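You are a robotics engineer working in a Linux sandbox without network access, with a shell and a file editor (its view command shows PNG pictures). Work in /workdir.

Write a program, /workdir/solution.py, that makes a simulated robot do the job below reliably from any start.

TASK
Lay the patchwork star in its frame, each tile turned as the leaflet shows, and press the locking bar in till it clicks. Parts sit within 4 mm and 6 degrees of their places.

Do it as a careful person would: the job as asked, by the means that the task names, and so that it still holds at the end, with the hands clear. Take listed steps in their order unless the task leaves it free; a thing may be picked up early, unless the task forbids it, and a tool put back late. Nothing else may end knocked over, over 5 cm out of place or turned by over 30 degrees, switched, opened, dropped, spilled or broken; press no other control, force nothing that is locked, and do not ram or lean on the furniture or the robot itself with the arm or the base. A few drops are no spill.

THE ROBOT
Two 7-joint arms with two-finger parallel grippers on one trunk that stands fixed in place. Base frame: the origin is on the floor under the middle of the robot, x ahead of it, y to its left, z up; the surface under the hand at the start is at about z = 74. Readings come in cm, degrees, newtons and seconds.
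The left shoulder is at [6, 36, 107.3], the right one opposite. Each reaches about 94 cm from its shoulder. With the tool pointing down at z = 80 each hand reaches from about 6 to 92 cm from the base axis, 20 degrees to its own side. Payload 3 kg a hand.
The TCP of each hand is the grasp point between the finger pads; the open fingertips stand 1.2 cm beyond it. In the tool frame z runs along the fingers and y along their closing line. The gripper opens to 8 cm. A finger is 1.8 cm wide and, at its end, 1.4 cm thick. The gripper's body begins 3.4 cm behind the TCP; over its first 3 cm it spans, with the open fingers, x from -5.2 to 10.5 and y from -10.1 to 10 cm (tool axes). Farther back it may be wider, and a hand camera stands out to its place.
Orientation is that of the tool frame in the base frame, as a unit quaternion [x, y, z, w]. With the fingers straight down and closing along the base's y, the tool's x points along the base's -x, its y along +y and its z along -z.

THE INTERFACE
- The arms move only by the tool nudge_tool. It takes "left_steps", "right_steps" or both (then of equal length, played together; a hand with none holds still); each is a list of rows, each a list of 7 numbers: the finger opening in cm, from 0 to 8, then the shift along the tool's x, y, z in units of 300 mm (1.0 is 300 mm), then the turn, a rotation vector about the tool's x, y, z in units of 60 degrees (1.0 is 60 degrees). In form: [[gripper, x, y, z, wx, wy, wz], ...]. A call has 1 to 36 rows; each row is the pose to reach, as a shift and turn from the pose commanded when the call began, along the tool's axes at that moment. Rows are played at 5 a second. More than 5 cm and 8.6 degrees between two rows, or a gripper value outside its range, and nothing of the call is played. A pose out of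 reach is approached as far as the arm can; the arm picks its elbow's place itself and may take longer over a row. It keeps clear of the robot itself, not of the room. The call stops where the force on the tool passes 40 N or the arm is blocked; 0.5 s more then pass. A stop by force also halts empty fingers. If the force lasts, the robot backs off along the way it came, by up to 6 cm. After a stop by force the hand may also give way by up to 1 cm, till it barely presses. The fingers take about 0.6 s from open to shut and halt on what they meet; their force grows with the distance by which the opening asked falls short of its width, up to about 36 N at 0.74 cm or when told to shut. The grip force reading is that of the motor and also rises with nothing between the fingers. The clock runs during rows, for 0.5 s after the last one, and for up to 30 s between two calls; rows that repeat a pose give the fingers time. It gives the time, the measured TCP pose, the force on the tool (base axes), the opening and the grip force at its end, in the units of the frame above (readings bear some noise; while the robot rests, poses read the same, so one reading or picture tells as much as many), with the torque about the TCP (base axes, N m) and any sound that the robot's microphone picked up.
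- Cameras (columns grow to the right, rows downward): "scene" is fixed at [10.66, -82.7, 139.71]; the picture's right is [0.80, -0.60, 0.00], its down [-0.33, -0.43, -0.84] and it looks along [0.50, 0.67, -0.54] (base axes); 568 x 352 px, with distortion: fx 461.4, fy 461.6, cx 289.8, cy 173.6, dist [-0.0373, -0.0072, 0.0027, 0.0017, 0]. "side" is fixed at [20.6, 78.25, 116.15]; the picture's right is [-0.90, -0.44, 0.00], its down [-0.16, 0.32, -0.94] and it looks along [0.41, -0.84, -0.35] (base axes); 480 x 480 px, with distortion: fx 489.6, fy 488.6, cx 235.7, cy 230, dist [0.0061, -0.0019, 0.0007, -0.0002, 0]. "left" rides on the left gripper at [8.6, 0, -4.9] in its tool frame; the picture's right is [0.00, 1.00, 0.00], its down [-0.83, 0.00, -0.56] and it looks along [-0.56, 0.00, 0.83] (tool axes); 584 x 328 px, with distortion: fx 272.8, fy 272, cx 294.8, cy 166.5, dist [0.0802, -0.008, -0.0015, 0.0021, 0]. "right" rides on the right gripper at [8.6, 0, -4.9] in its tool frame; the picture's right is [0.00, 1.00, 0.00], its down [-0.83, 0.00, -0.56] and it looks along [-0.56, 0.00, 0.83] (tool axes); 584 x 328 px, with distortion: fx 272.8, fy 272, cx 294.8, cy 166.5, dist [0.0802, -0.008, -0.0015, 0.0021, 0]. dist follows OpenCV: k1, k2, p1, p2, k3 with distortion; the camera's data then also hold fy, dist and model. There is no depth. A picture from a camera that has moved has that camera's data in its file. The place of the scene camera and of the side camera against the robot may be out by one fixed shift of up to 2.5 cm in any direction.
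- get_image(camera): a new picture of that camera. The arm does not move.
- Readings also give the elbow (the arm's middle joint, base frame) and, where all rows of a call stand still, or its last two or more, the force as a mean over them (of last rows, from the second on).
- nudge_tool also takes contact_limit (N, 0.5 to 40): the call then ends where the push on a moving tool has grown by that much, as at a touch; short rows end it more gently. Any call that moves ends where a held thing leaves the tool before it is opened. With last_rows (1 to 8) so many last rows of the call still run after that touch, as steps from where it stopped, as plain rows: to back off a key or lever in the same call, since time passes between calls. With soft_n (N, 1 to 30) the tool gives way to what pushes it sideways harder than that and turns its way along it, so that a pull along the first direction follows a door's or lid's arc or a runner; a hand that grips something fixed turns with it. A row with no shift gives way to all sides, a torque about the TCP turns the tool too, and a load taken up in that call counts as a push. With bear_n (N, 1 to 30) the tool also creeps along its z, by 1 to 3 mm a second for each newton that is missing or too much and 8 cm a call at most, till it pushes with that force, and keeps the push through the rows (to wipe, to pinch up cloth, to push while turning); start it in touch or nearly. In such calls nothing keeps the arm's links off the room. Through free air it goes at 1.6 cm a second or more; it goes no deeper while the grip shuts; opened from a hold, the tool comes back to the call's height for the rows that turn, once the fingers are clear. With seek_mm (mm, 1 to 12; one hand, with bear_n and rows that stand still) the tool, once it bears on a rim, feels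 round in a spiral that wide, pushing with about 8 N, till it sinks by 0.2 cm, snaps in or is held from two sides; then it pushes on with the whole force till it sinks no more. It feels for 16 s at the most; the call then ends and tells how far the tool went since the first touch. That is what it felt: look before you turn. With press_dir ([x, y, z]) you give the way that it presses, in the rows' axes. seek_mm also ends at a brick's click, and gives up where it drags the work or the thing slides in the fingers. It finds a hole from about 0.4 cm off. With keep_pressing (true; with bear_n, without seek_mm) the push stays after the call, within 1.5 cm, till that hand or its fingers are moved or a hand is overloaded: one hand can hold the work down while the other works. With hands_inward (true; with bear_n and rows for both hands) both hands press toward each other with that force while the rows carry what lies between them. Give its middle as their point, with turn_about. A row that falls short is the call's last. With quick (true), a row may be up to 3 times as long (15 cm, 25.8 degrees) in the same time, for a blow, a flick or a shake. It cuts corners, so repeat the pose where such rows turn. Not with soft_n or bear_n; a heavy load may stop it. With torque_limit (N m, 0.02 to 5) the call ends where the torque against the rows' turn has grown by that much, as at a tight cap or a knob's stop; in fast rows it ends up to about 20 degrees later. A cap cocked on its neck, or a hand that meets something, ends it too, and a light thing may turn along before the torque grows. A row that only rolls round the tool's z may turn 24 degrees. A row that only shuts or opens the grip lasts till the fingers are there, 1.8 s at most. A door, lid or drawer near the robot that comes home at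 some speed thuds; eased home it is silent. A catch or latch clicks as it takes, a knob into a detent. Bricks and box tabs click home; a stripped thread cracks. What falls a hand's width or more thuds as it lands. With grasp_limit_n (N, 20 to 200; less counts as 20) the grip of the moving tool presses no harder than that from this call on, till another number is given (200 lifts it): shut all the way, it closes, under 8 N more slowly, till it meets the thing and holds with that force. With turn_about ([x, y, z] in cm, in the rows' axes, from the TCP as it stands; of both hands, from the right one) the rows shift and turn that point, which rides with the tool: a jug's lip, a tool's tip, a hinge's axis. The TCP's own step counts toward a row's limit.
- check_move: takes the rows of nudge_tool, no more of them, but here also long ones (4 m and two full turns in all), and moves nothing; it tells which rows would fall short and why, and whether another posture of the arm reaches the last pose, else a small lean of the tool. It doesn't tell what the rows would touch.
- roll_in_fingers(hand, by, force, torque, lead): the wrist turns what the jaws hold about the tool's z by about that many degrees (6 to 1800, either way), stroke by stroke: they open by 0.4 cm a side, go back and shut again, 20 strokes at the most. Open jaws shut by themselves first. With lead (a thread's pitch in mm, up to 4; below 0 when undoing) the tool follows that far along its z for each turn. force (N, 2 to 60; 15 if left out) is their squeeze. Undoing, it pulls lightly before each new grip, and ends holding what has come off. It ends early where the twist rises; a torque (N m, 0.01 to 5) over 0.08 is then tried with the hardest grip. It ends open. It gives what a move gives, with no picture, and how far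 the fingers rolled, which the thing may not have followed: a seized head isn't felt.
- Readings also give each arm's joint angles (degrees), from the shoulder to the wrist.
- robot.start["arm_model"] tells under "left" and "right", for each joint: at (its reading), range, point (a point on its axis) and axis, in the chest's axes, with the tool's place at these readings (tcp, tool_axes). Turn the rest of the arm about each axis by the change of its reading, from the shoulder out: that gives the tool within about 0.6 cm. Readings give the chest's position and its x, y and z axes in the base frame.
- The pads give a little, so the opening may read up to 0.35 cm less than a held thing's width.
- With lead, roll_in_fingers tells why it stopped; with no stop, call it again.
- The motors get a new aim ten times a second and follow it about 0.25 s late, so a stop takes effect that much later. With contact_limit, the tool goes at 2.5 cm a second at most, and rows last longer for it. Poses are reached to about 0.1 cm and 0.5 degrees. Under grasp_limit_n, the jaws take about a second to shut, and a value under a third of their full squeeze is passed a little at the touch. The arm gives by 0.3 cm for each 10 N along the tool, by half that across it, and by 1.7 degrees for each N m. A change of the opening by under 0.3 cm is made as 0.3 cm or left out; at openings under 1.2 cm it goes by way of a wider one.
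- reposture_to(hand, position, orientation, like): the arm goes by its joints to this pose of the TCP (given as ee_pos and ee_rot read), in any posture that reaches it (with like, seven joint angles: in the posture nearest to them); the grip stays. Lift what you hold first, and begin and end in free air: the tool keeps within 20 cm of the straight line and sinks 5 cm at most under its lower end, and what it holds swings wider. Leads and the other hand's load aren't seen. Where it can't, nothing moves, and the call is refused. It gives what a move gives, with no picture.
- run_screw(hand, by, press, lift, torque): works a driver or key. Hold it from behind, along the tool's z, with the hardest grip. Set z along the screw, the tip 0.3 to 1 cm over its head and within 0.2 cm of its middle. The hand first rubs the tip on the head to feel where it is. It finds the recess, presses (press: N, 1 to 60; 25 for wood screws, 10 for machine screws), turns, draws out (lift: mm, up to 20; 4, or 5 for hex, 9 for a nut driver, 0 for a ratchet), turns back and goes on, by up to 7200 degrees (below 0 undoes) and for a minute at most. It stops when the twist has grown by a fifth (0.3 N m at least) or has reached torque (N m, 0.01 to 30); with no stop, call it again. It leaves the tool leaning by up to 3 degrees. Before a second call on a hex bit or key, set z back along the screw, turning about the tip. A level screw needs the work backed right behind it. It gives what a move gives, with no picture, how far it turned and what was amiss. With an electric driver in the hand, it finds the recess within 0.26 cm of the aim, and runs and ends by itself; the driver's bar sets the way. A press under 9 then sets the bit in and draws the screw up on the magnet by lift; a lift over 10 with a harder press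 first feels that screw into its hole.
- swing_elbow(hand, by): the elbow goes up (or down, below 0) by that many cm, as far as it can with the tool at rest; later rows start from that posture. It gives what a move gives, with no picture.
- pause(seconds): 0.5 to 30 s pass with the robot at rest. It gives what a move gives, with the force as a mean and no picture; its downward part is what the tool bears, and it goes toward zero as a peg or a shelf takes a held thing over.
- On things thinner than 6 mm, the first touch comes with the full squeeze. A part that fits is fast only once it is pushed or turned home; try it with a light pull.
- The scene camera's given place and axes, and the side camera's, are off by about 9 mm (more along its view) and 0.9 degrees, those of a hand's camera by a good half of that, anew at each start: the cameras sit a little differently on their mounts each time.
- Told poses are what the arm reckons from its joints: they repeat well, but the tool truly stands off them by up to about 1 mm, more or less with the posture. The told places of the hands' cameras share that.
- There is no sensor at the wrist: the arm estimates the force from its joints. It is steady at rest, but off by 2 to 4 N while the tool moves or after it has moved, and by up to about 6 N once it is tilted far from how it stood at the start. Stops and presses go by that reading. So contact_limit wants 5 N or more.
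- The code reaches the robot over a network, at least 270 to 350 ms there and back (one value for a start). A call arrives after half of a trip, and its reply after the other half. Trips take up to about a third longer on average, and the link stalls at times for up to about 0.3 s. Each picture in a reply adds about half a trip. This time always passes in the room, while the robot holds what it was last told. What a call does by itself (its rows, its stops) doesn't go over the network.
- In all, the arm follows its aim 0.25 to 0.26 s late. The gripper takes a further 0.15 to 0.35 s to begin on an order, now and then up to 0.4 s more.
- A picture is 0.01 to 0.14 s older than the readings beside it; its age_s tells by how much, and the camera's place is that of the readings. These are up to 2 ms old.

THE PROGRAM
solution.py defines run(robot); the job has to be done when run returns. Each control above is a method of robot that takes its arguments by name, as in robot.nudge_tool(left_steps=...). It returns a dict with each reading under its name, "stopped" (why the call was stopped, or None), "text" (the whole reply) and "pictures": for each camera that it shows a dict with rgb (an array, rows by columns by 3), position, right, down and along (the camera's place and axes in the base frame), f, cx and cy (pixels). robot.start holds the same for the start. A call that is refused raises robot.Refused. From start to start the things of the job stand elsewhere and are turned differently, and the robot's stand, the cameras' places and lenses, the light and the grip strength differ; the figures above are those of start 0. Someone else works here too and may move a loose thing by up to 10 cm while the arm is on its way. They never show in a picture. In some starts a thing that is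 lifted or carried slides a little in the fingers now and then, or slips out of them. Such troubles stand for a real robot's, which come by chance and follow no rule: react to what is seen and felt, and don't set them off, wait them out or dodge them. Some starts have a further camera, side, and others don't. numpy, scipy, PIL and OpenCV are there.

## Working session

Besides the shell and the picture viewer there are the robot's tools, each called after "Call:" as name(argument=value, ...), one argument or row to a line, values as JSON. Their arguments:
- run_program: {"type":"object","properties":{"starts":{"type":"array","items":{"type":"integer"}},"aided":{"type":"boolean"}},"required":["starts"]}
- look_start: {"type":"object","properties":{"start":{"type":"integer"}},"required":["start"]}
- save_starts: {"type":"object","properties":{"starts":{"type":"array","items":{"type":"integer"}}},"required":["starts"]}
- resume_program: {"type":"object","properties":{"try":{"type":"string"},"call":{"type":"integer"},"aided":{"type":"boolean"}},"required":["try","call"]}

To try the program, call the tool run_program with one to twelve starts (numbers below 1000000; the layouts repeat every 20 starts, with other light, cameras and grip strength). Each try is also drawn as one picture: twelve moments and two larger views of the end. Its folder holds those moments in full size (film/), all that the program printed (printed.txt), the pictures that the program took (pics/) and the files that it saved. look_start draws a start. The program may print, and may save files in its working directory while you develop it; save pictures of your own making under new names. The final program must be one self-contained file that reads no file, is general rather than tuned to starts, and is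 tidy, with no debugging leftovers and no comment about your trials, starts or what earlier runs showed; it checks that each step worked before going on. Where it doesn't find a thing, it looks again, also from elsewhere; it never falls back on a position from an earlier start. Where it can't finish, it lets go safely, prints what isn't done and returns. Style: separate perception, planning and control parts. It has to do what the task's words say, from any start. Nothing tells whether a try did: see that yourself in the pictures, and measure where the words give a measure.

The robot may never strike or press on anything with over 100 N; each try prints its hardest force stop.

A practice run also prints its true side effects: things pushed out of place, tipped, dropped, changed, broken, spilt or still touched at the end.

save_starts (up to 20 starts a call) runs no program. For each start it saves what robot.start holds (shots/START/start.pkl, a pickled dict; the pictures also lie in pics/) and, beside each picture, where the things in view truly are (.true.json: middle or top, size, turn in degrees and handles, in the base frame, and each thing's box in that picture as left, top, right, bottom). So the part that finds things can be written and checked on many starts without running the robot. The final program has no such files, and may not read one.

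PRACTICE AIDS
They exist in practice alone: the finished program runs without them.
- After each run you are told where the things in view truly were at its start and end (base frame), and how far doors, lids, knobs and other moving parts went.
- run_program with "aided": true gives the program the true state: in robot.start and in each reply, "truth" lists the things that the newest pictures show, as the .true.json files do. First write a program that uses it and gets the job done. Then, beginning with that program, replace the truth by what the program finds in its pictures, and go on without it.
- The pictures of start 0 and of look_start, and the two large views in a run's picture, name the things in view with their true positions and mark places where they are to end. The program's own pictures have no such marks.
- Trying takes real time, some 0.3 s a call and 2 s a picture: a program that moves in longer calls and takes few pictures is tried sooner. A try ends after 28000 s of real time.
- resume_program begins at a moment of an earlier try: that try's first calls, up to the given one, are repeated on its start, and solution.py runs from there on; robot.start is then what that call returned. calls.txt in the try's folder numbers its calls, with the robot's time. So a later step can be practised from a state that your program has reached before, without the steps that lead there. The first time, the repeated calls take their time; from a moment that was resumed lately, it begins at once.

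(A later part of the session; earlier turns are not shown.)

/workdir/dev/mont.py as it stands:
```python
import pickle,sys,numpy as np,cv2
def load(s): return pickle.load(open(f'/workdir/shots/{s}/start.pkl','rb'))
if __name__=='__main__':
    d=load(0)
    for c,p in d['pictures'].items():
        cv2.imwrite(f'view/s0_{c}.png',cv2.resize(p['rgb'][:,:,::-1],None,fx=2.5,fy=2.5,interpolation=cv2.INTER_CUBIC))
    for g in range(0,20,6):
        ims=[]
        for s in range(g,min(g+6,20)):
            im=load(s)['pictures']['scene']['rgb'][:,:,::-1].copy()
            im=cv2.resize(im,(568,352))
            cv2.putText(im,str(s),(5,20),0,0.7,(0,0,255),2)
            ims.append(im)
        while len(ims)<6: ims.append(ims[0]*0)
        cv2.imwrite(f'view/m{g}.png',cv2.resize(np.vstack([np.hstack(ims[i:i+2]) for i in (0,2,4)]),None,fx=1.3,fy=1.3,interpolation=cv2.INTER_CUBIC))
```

View /workdir/view/s0_scene.png

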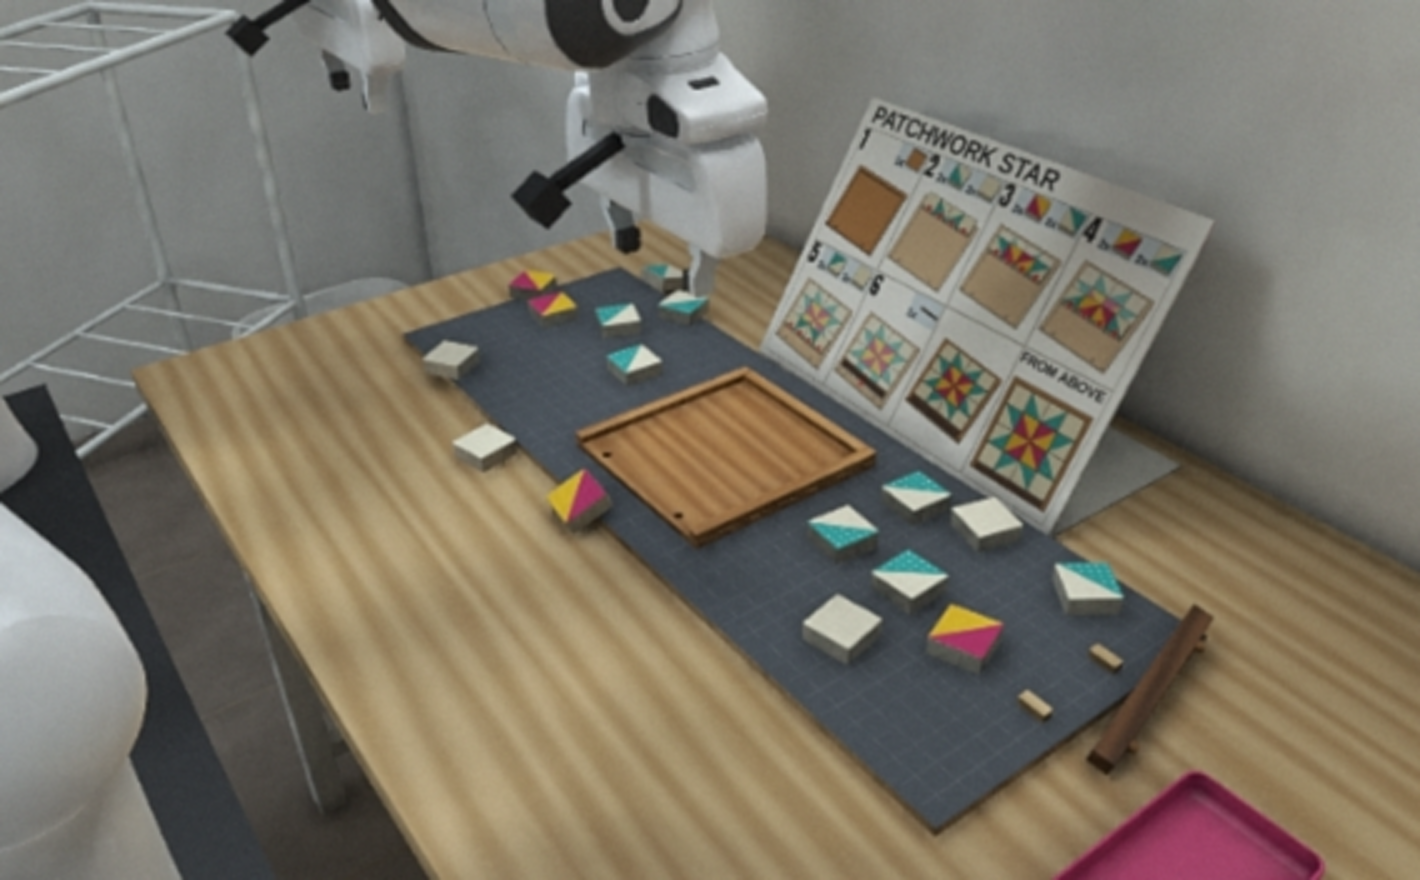

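View /workdir/view/s0_right.png

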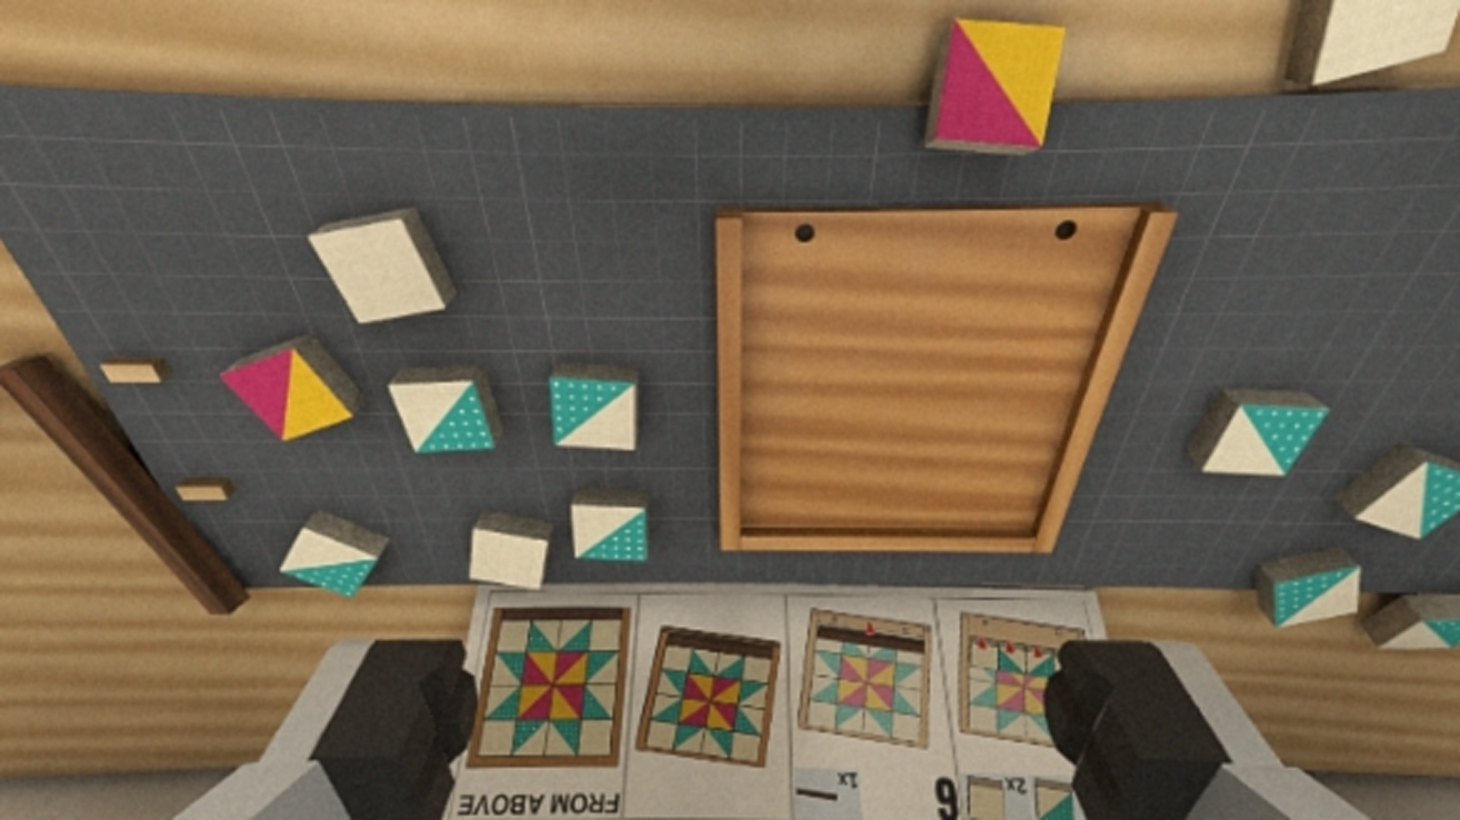

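View /workdir/view/m0.png

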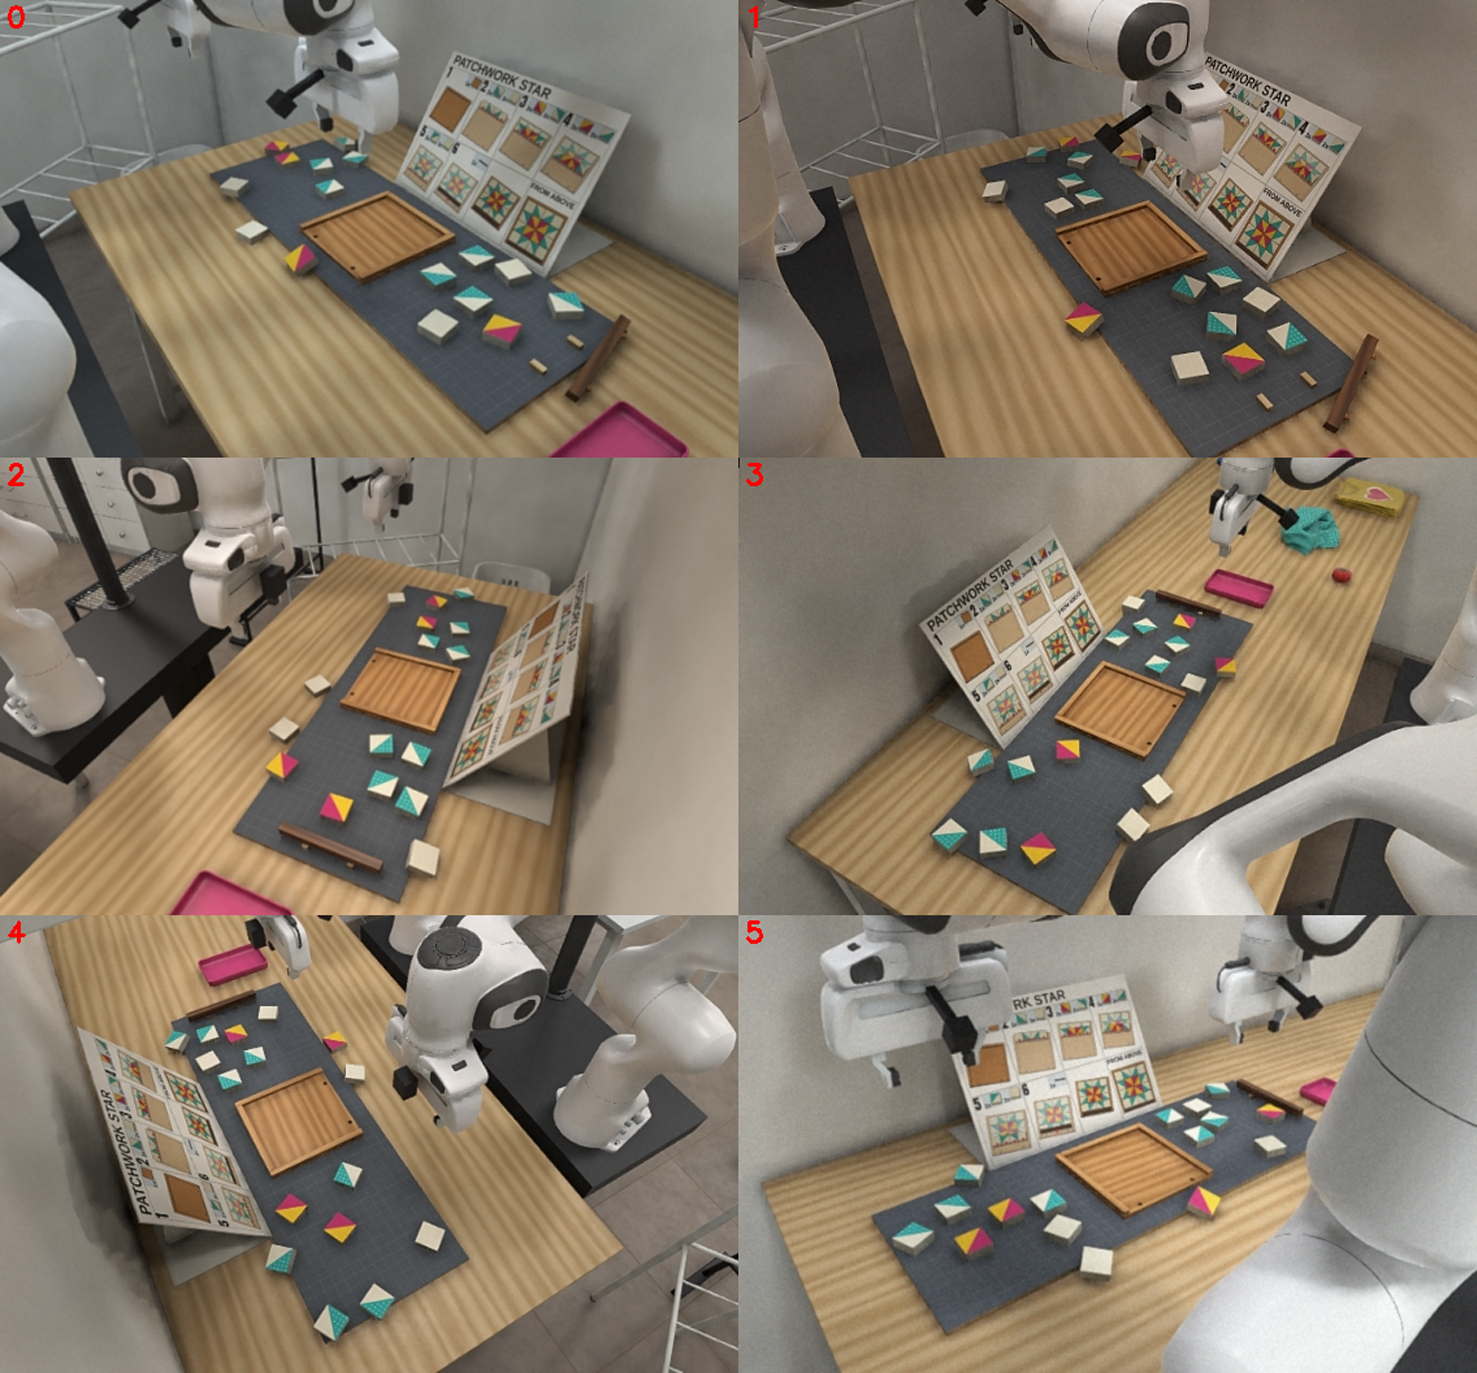

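View /workdir/view/m6.png

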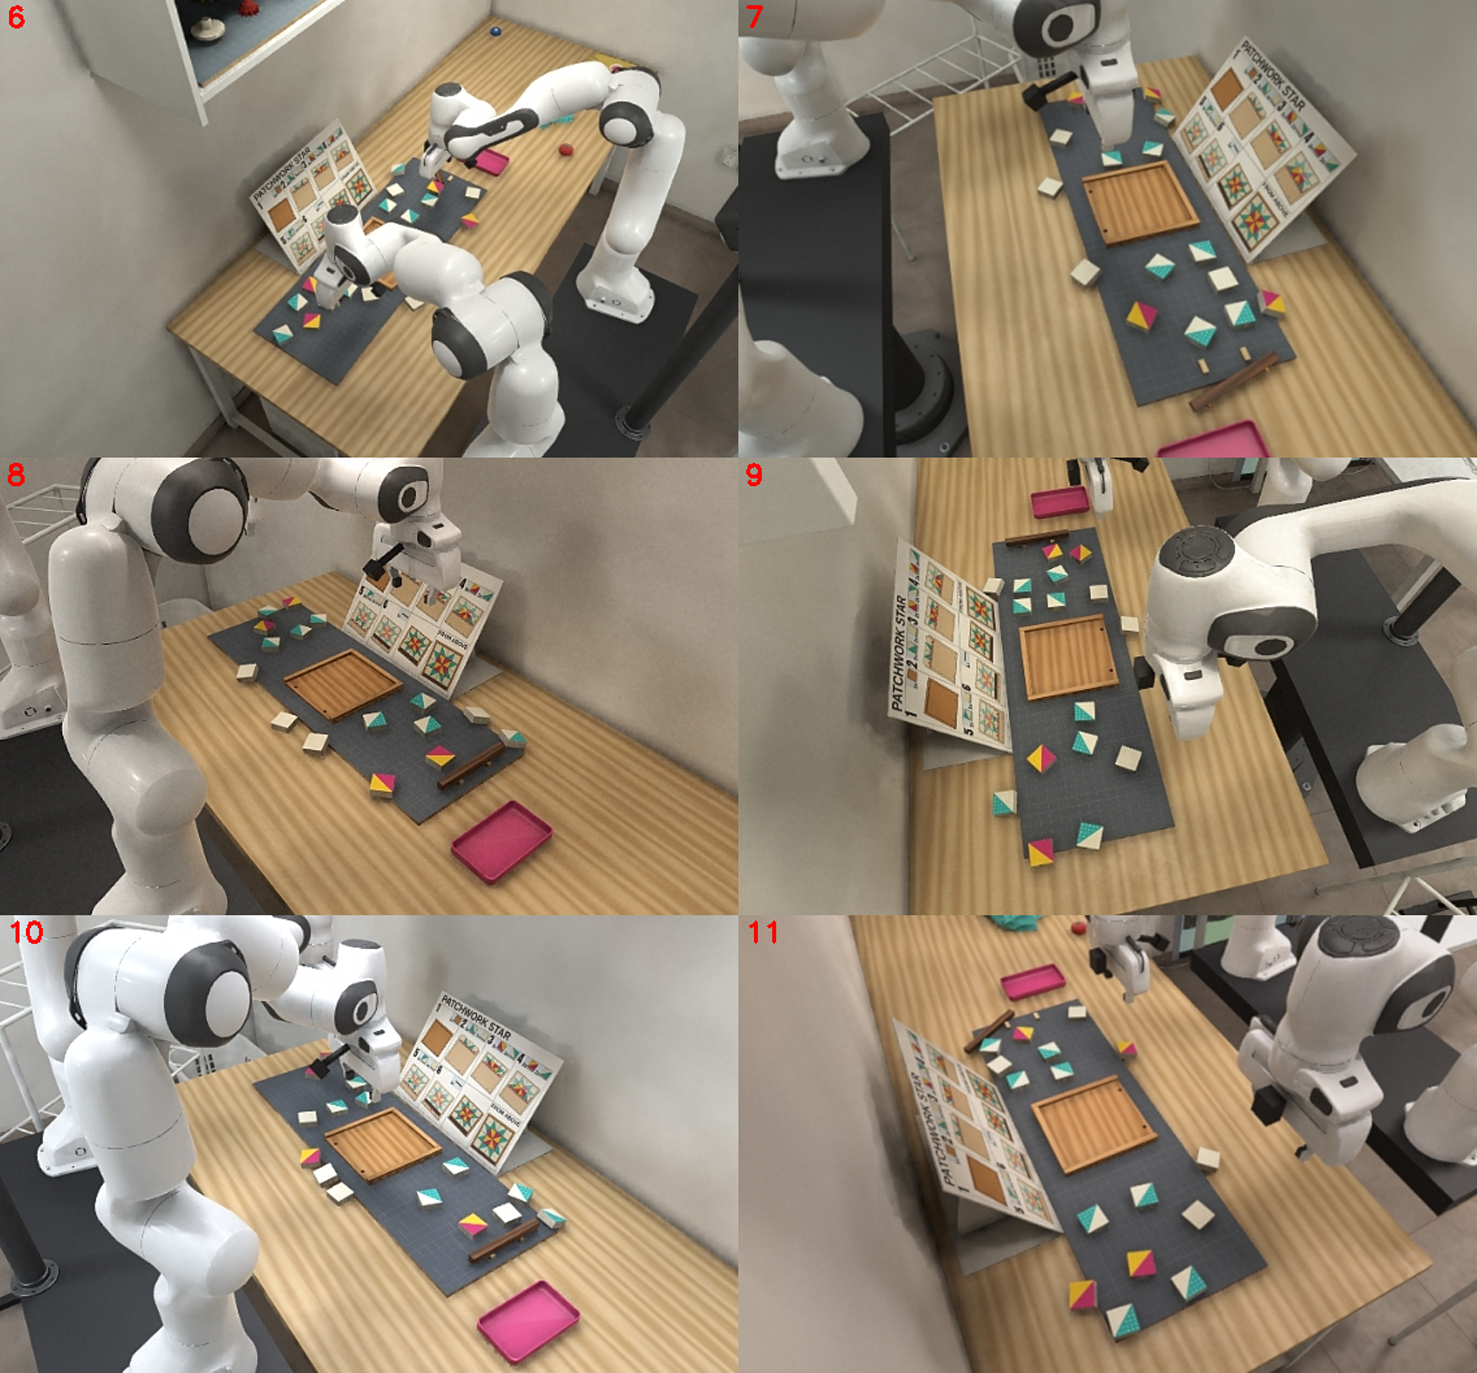

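View /workdir/view/m12.png

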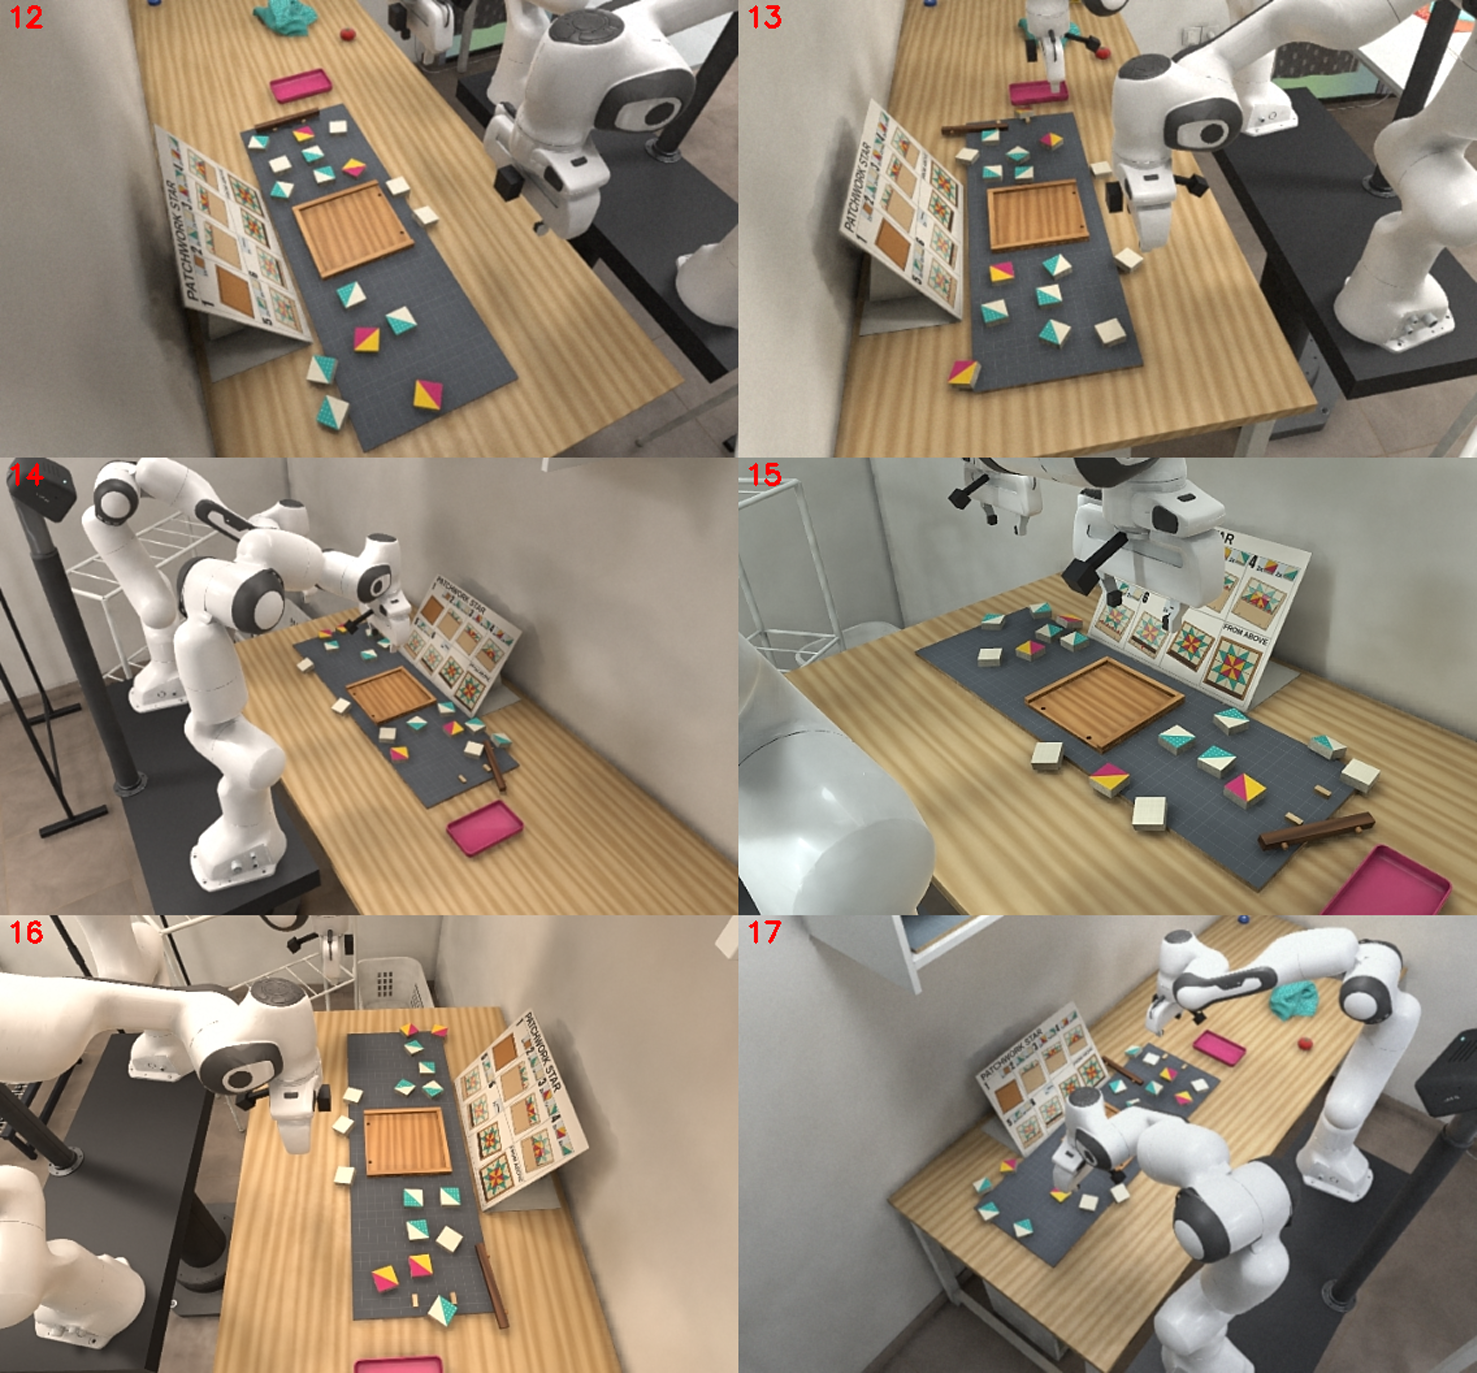

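Call:
look_start(
  start=1,
)

```text
clock: 0.0
left_ee_pos: [57.0, 26.71, 107.46]
left_ee_rot: [0.0, 1.0, 0.0, 0.0]
left_ft_force: [0.0, 0.0, 0.0]
left_torque: [0.0, 0.0, 0.0]
left_finger_gap: 8.0
left_finger_force: 0.1
left_joint angles: [6.1, -5.1, 4.1, 124.0, 0.4, 61.1, 10.0]
left_elbow: [11.31, 34.81, 139.52]
right_ee_pos: [59.85, -18.1, 99.91]
right_ee_rot: [0.0, 1.0, 0.0, 0.0]
right_ft_force: [0.0, 0.0, 0.0]
right_torque: [0.0, 0.0, 0.0]
right_finger_gap: 8.0
right_finger_force: 0.1
right_joint angles: [13.7, 7.9, 4.8, 119.8, -0.8, 52.4, 19.0]
right_elbow: [17.88, -32.41, 137.5]
chest position: [0.0, -0.02, 107.31]
chest axes: [[1.0, 0.0, 0.0], [0.0, 1.0, 0.0], [0.0, 0.0, 1.0]]
pictures: runs/002_start1/pics/000_scene.png, runs/002_start1/pics/000_right.png, runs/002_start1/pics/000_left.png, runs/002_start1/pics/000_side.png
```

```bash
cd /workdir; python3 -c "
import json,glob
for s in range(20):
    T={}
    for f in glob.glob(f'shots/{s}/pics/*.true.json'):
        for t in json.load(open(f))['things']:
            T[(t['name'],tuple(t['centre']))]=t
    print(s,len(T),set(k[0] for k in T))
    print('   ',' '.join(f\"{t['name'][:2]}({t['centre'][0]:.0f},{t['centre'][1]:.0f},{t['centre'][2]:.1f}{',T%d'%t['tilt'] if t['tilt'] else ''})\" for t in sorted(T.values(),key=lambda t:t['centre'][1])))
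"
cat > dev/m2.py <<'E'
import sys; sys.path.insert(0,'dev')
from mont import *
def proj(p,P):
    d=np.array(P)-p['position']; z=d@p['along']
    return p['cx']+p['f']*(d@p['right'])/z,p['cy']+p['fy']*(d@p['down'])/z,z
ims=[]
for s in range(20):
    d=load(s); best=None
    for c,p in d['pictures'].items():
        if c in('left','right'): continue
        u,v,z=proj(p,[71,-51,75]); h,w=p['rgb'].shape[:2]
        if 20<u<w-20 and 10<v<h-10 and (best is None or p['f']/z>best[0]): best=(p['f']/z,u,v,p)
    if best is None: ims.append(np.zeros((300,360,3),np.uint8)); continue
    k,u,v,p=best; sc=10/k
    M=np.array([[sc,0,180-sc*u],[0,sc,150-sc*v]])
    im=cv2.warpAffine(p['rgb'][:,:,::-1],M,(360,300),flags=cv2.INTER_CUBIC)
    cv2.putText(im,str(s),(5,20),0,0.7,(0,0,255),2); ims.append(im)
cv2.imwrite('view/bars.png',np.vstack([np.hstack(ims[i:i+4]) for i in range(0,20,4)]))
E
python3 dev/m2.py
```

```text
0 16 {'plain tile', 'pinwheel tile', 'star point tile'}
    st(78,-43,75.9) pi(66,-41,75.9) pl(59,-35,75.9) st(67,-34,75.9) pl(78,-32,75.9) st(76,-26,75.9) st(67,-26,75.9) pi(52,-8,75.7,T23) pl(49,6,74.9) st(69,10,75.9) st(81,18,75.9) st(73,20,75.9) pl(54,23,75.9) pi(68,27,75.9) st(84,27,75.4,T15) pi(70,34,75.9)
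1 16 {'plain tile', 'pinwheel tile', 'star point tile'}
    pi(62,-37,75.9) st(71,-37,75.9) pl(55,-34,75.9) st(64,-30,75.9) pl(73,-28,75.9) st(71,-21,75.9) st(64,-20,75.9) pi(46,-18,75.6,T16) st(62,13,75.9) pl(56,13,75.9) st(62,21,75.9) pi(79,25,75.5,T12) pl(47,26,75.8,T18) st(68,29,75.9) st(61,37,75.9) pi(69,38,75.9)
2 16 {'plain tile', 'pinwheel tile', 'star point tile'}
    pl(88,-40,75.6,T18) pi(72,-37,75.9) pi(59,-33,75.9) st(84,-31,75.9) st(78,-30,75.9) pl(54,-24,74.9) st(74,-21,75.9) st(81,-21,75.9) pl(54,-10,74.9) st(80,12,75.9) st(72,13,75.9) pi(70,21,75.9) st(78,22,75.9) pl(58,29,75.9) pi(69,31,75.9) st(75,38,75.9)
3 16 {'plain tile', 'pinwheel tile', 'star point tile'}
    pl(82,-32,75.9) pi(67,-32,75.9) st(75,-25,75.9) st(65,-23,75.9) pi(52,-22,75.9) st(78,-18,75.9) st(66,-14,75.9) pl(56,-13,75.9) pl(51,16,75.6,T17) pi(70,17,75.9) st(76,25,75.9) pl(52,26,75.7,T23) st(84,27,75.6,T14) pi(63,38,75.9) st(71,40,75.9) st(78,43,75.9)
4 16 {'plain tile', 'pinwheel tile', 'star point tile'}
    st(78,-29,75.8,T19) st(71,-27,75.9) pl(55,-26,75.9) pi(65,-23,75.9) pl(73,-18,75.9) st(63,-15,75.9) st(71,-11,75.9) pi(45,-11,74.9) pl(45,1,75.5,T12) st(59,23,75.9) pi(72,24,75.9) st(78,32,75.8,T19) pi(66,32,75.9) pl(52,42,75.9) st(75,47,75.9) st(66,48,75.9)
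5 16 {'plain tile', 'pinwheel tile', 'star point tile'}
    pi(60,-30,75.9) st(74,-28,75.9) pl(52,-20,75.9) pl(71,-19,75.9) st(64,-18,75.9) st(71,-11,75.9) st(62,-11,75.9) pi(46,3,75.7,T17) st(61,24,75.9) pl(46,26,75.5,T13) pl(54,26,75.9) pi(63,31,75.9) st(77,31,75.9) st(69,38,75.9) pi(60,39,75.9) st(66,46,75.9)
6 16 {'plain tile', 'pinwheel tile', 'star point tile'}
    pl(55,-46,75.9) st(83,-42,75.8,T20) pi(67,-42,75.9) st(66,-36,75.9) pi(50,-35,75.5,T13) pl(78,-33,75.9) st(76,-26,75.9) st(67,-26,75.9) pl(49,0,74.9) pl(61,6,75.9) st(68,8,75.9) pi(77,13,75.9) st(70,15,75.9) st(77,20,75.9) pi(69,23,75.9) st(74,31,75.9)
7 16 {'plain tile', 'pinwheel tile', 'star point tile'}
    st(72,-38,75.9) st(81,-37,75.9) pi(88,-36,75.8,T22) pi(63,-32,75.9) pl(81,-29,75.9) st(70,-22,75.9) st(80,-21,75.9) pl(56,-19,75.6,T14) pl(54,6,74.9) st(70,10,75.9) st(81,11,75.9) pl(60,22,75.9) st(88,23,75.6,T15) st(76,25,75.9) pi(89,33,75.6,T16) pi(68,36,75.9)
8 16 {'plain tile', 'pinwheel tile', 'star point tile'}
    st(78,-43,75.8,T20) pi(62,-38,75.9) pi(48,-36,75.9) pl(78,-33,75.8,T21) st(66,-29,75.9) st(71,-22,75.9) st(59,-20,75.9) pl(45,-18,75.4,T11) pl(44,-7,74.9) pl(47,15,75.7,T17) st(58,22,75.9) st(67,22,75.9) st(75,25,75.9) pi(61,31,75.9) st(66,38,75.9) pi(74,38,75.9)
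9 16 {'plain tile', 'pinwheel tile', 'star point tile'}
    pi(66,-43,75.9) pi(58,-41,75.9) st(66,-35,75.9) pl(83,-34,75.8,T19) st(75,-32,75.9) pl(56,-26,75.9) st(76,-26,75.9) st(67,-26,75.9) pl(51,-15,75.5,T15) st(66,6,75.9) st(67,14,75.9) pi(76,15,75.9) pl(58,19,75.9) st(85,23,75.4,T14) st(69,33,75.9) pi(79,34,75.9)
10 16 {'plain tile', 'pinwheel tile', 'star point tile'}
    st(78,-44,75.7,T25) pl(70,-38,75.9) pi(62,-37,75.9) st(77,-36,75.9) st(60,-26,75.9) st(71,-21,75.9) pl(45,-13,74.9) pl(45,-6,75.4,T15) pi(45,1,75.5,T12) st(69,13,75.9) pl(52,14,75.9) st(60,14,75.9) st(71,21,75.9) st(78,25,75.8,T18) pi(64,33,75.9) pi(72,39,75.8,T21)
11 16 {'plain tile', 'pinwheel tile', 'star point tile'}
    pl(60,-34,75.9) pi(76,-33,75.9) st(85,-32,75.9) pl(85,-25,75.9) st(72,-24,75.9) st(82,-18,75.9) pi(55,-17,75.4,T13) st(72,-16,75.9) pl(55,20,75.5,T11) st(71,22,75.9) st(82,23,75.9) pl(64,31,75.9) pi(78,34,75.9) pi(89,35,75.5,T14) st(72,41,75.9) st(85,42,75.9)
12 16 {'plain tile', 'pinwheel tile', 'star point tile'}
    st(79,-44,75.9) pi(67,-42,75.9) pl(58,-41,75.9) st(67,-34,75.9) pl(76,-34,75.9) st(67,-26,75.9) st(78,-25,75.9) pi(60,-25,75.9) pl(53,-15,75.9) pl(51,-5,75.5,T16) st(74,7,75.9) st(67,16,75.9) pi(74,17,75.9) st(84,19,75.6,T14) st(85,26,75.5,T11) pi(69,30,75.9)
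13 16 {'plain tile', 'pinwheel tile', 'star point tile'}
    pi(66,-48,75.7,T18) st(76,-37,75.9) pi(60,-32,75.9) pl(82,-30,75.9) st(69,-27,75.9) st(76,-21,75.9) st(68,-19,75.9) pl(50,-18,74.9) pi(76,13,75.9) st(64,13,75.9) pl(50,14,75.4,T11) st(67,21,75.9) st(78,23,75.9) st(67,30,75.9) pl(57,32,75.9) pi(84,36,75.6,T15)
14 16 {'plain tile', 'pinwheel tile', 'star point tile'}
    st(78,-37,75.6,T18) pl(69,-37,75.9) st(76,-29,75.9) pi(50,-28,75.9) pi(69,-27,75.9) st(61,-20,75.9) pl(52,-20,75.9) st(73,-19,75.9) pl(46,-2,75.6,T17) st(66,18,75.9) st(75,21,75.9) pl(46,24,75.5,T16) st(58,29,75.9) st(74,29,75.9) pi(59,37,75.9) pi(67,37,75.9)
15 16 {'plain tile', 'pinwheel tile', 'star point tile'}
    pl(75,-51,75.9) st(78,-44,75.6,T18) pi(60,-41,75.9) pl(47,-34,75.8,T19) st(62,-34,75.9) st(73,-29,75.9) st(62,-26,75.9) pi(48,-25,75.9) pl(45,-14,75.5,T11) st(73,11,75.9) pi(64,15,75.9) st(71,18,75.9) pl(56,19,75.9) pi(79,20,75.5,T16) st(77,28,75.9) st(66,32,75.9)
16 16 {'plain tile', 'pinwheel tile', 'star point tile'}
    st(76,-42,75.9) pi(64,-34,75.9) pi(72,-32,75.9) pl(79,-26,75.9) st(72,-24,75.9) st(81,-16,75.9) st(72,-16,75.9) pl(56,-9,75.6,T17) pl(56,7,75.6,T14) pl(59,17,75.9) st(81,18,75.9) st(73,19,75.9) st(81,26,75.9) st(78,35,75.9) pi(86,42,75.9) pi(77,43,75.9)
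17 16 {'plain tile', 'pinwheel tile', 'star point tile'}
    st(78,-39,75.6,T20) pl(71,-39,75.9) pl(51,-39,75.9) pi(62,-37,75.9) pi(52,-31,75.9) st(62,-29,75.9) st(72,-22,75.9) st(63,-19,75.9) pl(47,10,75.8,T22) st(64,13,75.9) pl(52,18,75.9) pi(60,21,75.9) pi(78,23,75.6,T15) st(80,32,75.4,T15) st(61,36,75.9) st(72,38,75.9)
18 16 {'plain tile', 'pinwheel tile', 'star point tile'}
    st(61,-34,75.9) pi(78,-32,75.6,T20) pl(46,-27,75.6,T15) pi(55,-24,75.9) pl(65,-24,75.9) st(71,-23,75.9) st(71,-16,75.9) st(62,-16,75.9) st(58,19,75.9) st(66,21,75.9) pl(46,31,75.7,T18) pi(79,33,75.5,T14) pl(55,36,75.9) st(74,41,75.9) pi(59,43,75.9) st(67,44,75.9)
19 16 {'plain tile', 'pinwheel tile', 'star point tile'}
    pi(52,-38,75.9) st(76,-33,75.9) pi(62,-32,75.9) st(60,-24,75.9) pl(71,-24,75.9) pl(50,-16,75.9) st(71,-16,75.9) st(62,-16,75.9) st(60,17,75.9) pi(70,17,75.9) pi(69,23,75.9) pl(44,24,74.9) st(62,26,75.9) st(79,31,75.4,T14) st(71,32,75.9) pl(53,34,75.9)
```

View /workdir/view/bars.png

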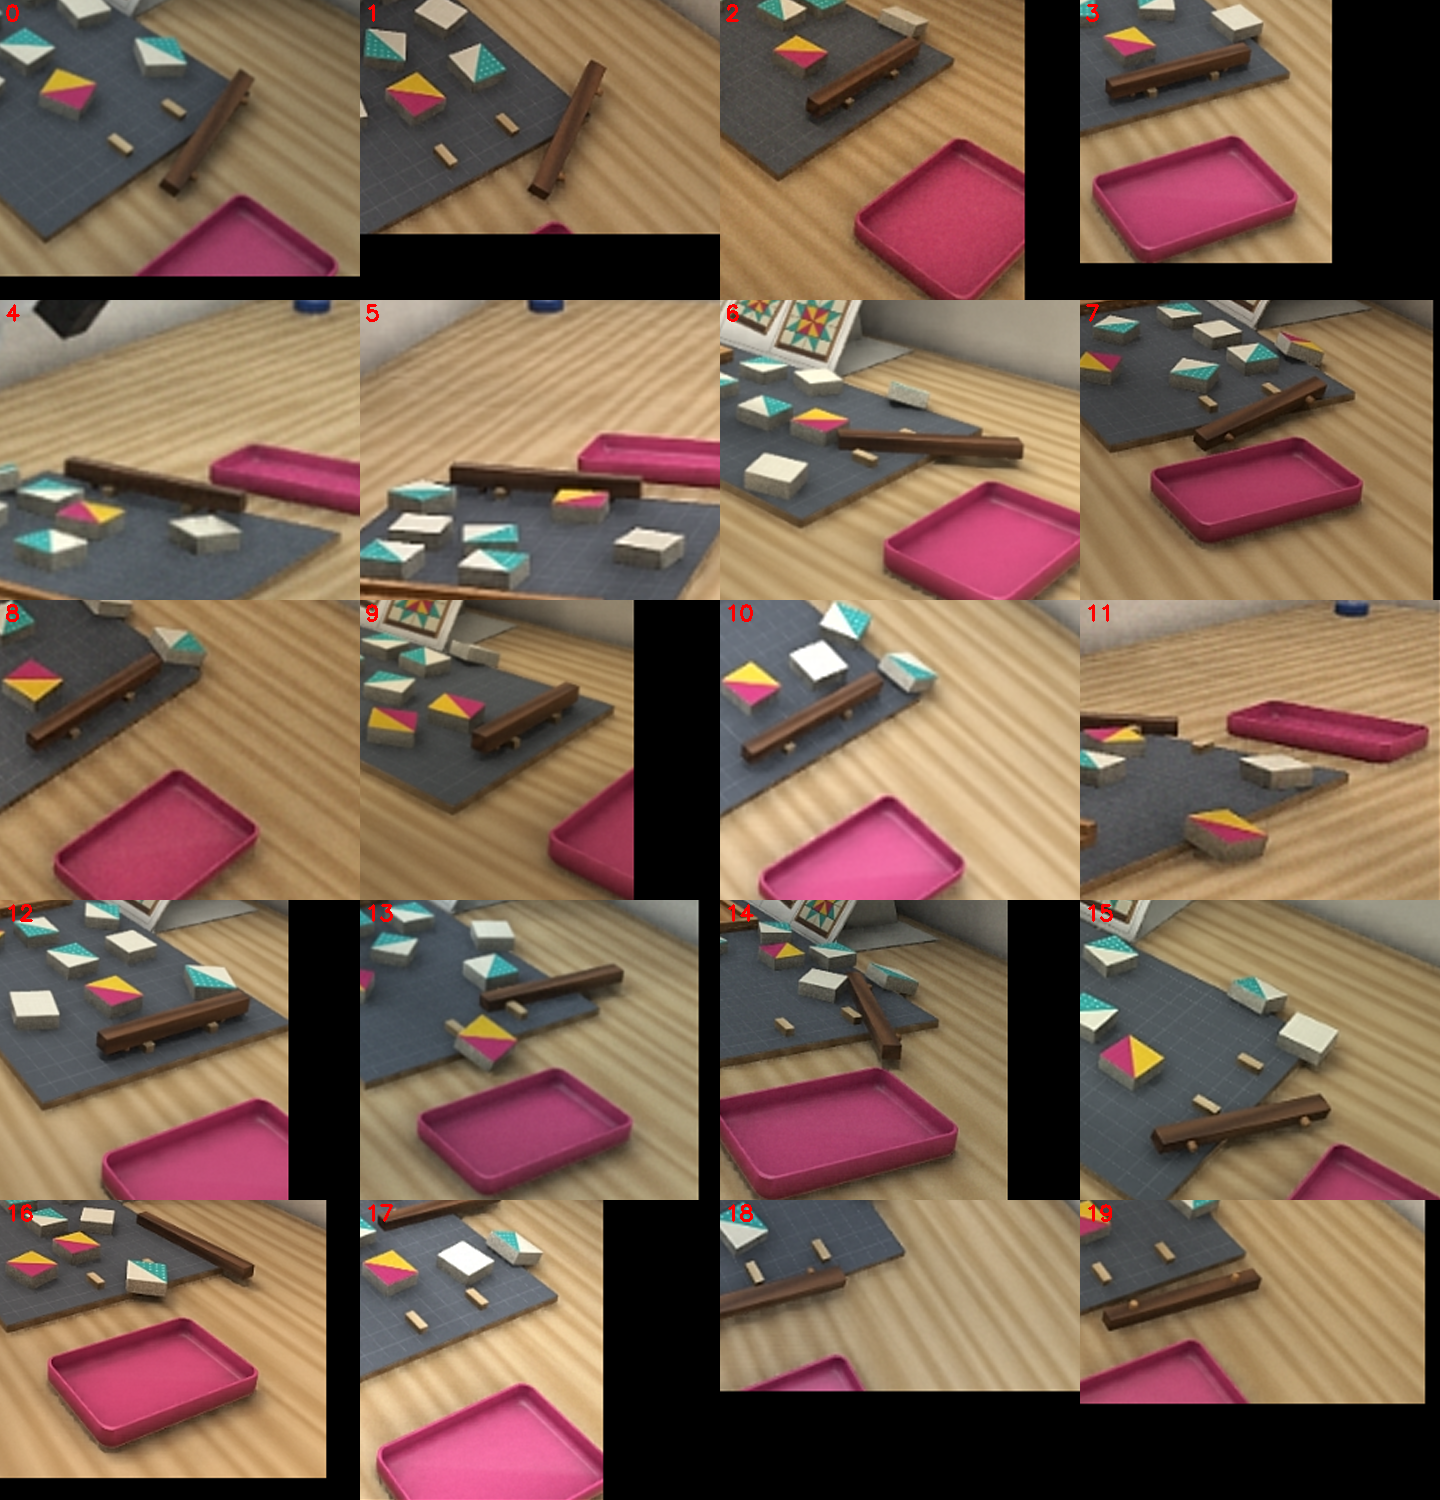

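```bash
cd /workdir; cat > dev/m3.py <<'E'
import sys; sys.path.insert(0,'dev')
from mont import *
ims=[]
for s in range(20):
    d=load(s); im=d['pictures']['right']['rgb'][::-1,::-1,::-1][:130,112:472].copy()
    cv2.putText(im,str(s),(5,20),0,0.7,(0,0,255),2); ims.append(im)
cv2.imwrite('view/leaf.png',cv2.resize(np.vstack([np.hstack(ims[i:i+3]) for i in range(0,18,3)]),None,fx=1.4,fy=1.4,interpolation=cv2.INTER_CUBIC))
E
python3 dev/m3.py; cat runs/002_start1/* 2>/dev/null | head; ls -R runs
```

```text
runs:
002_start1

runs/002_start1:
pics

runs/002_start1/pics:
000_left.json
000_left.png
000_right.json
000_right.png
000_scene.json
000_scene.png
000_side.json
000_side.png
```

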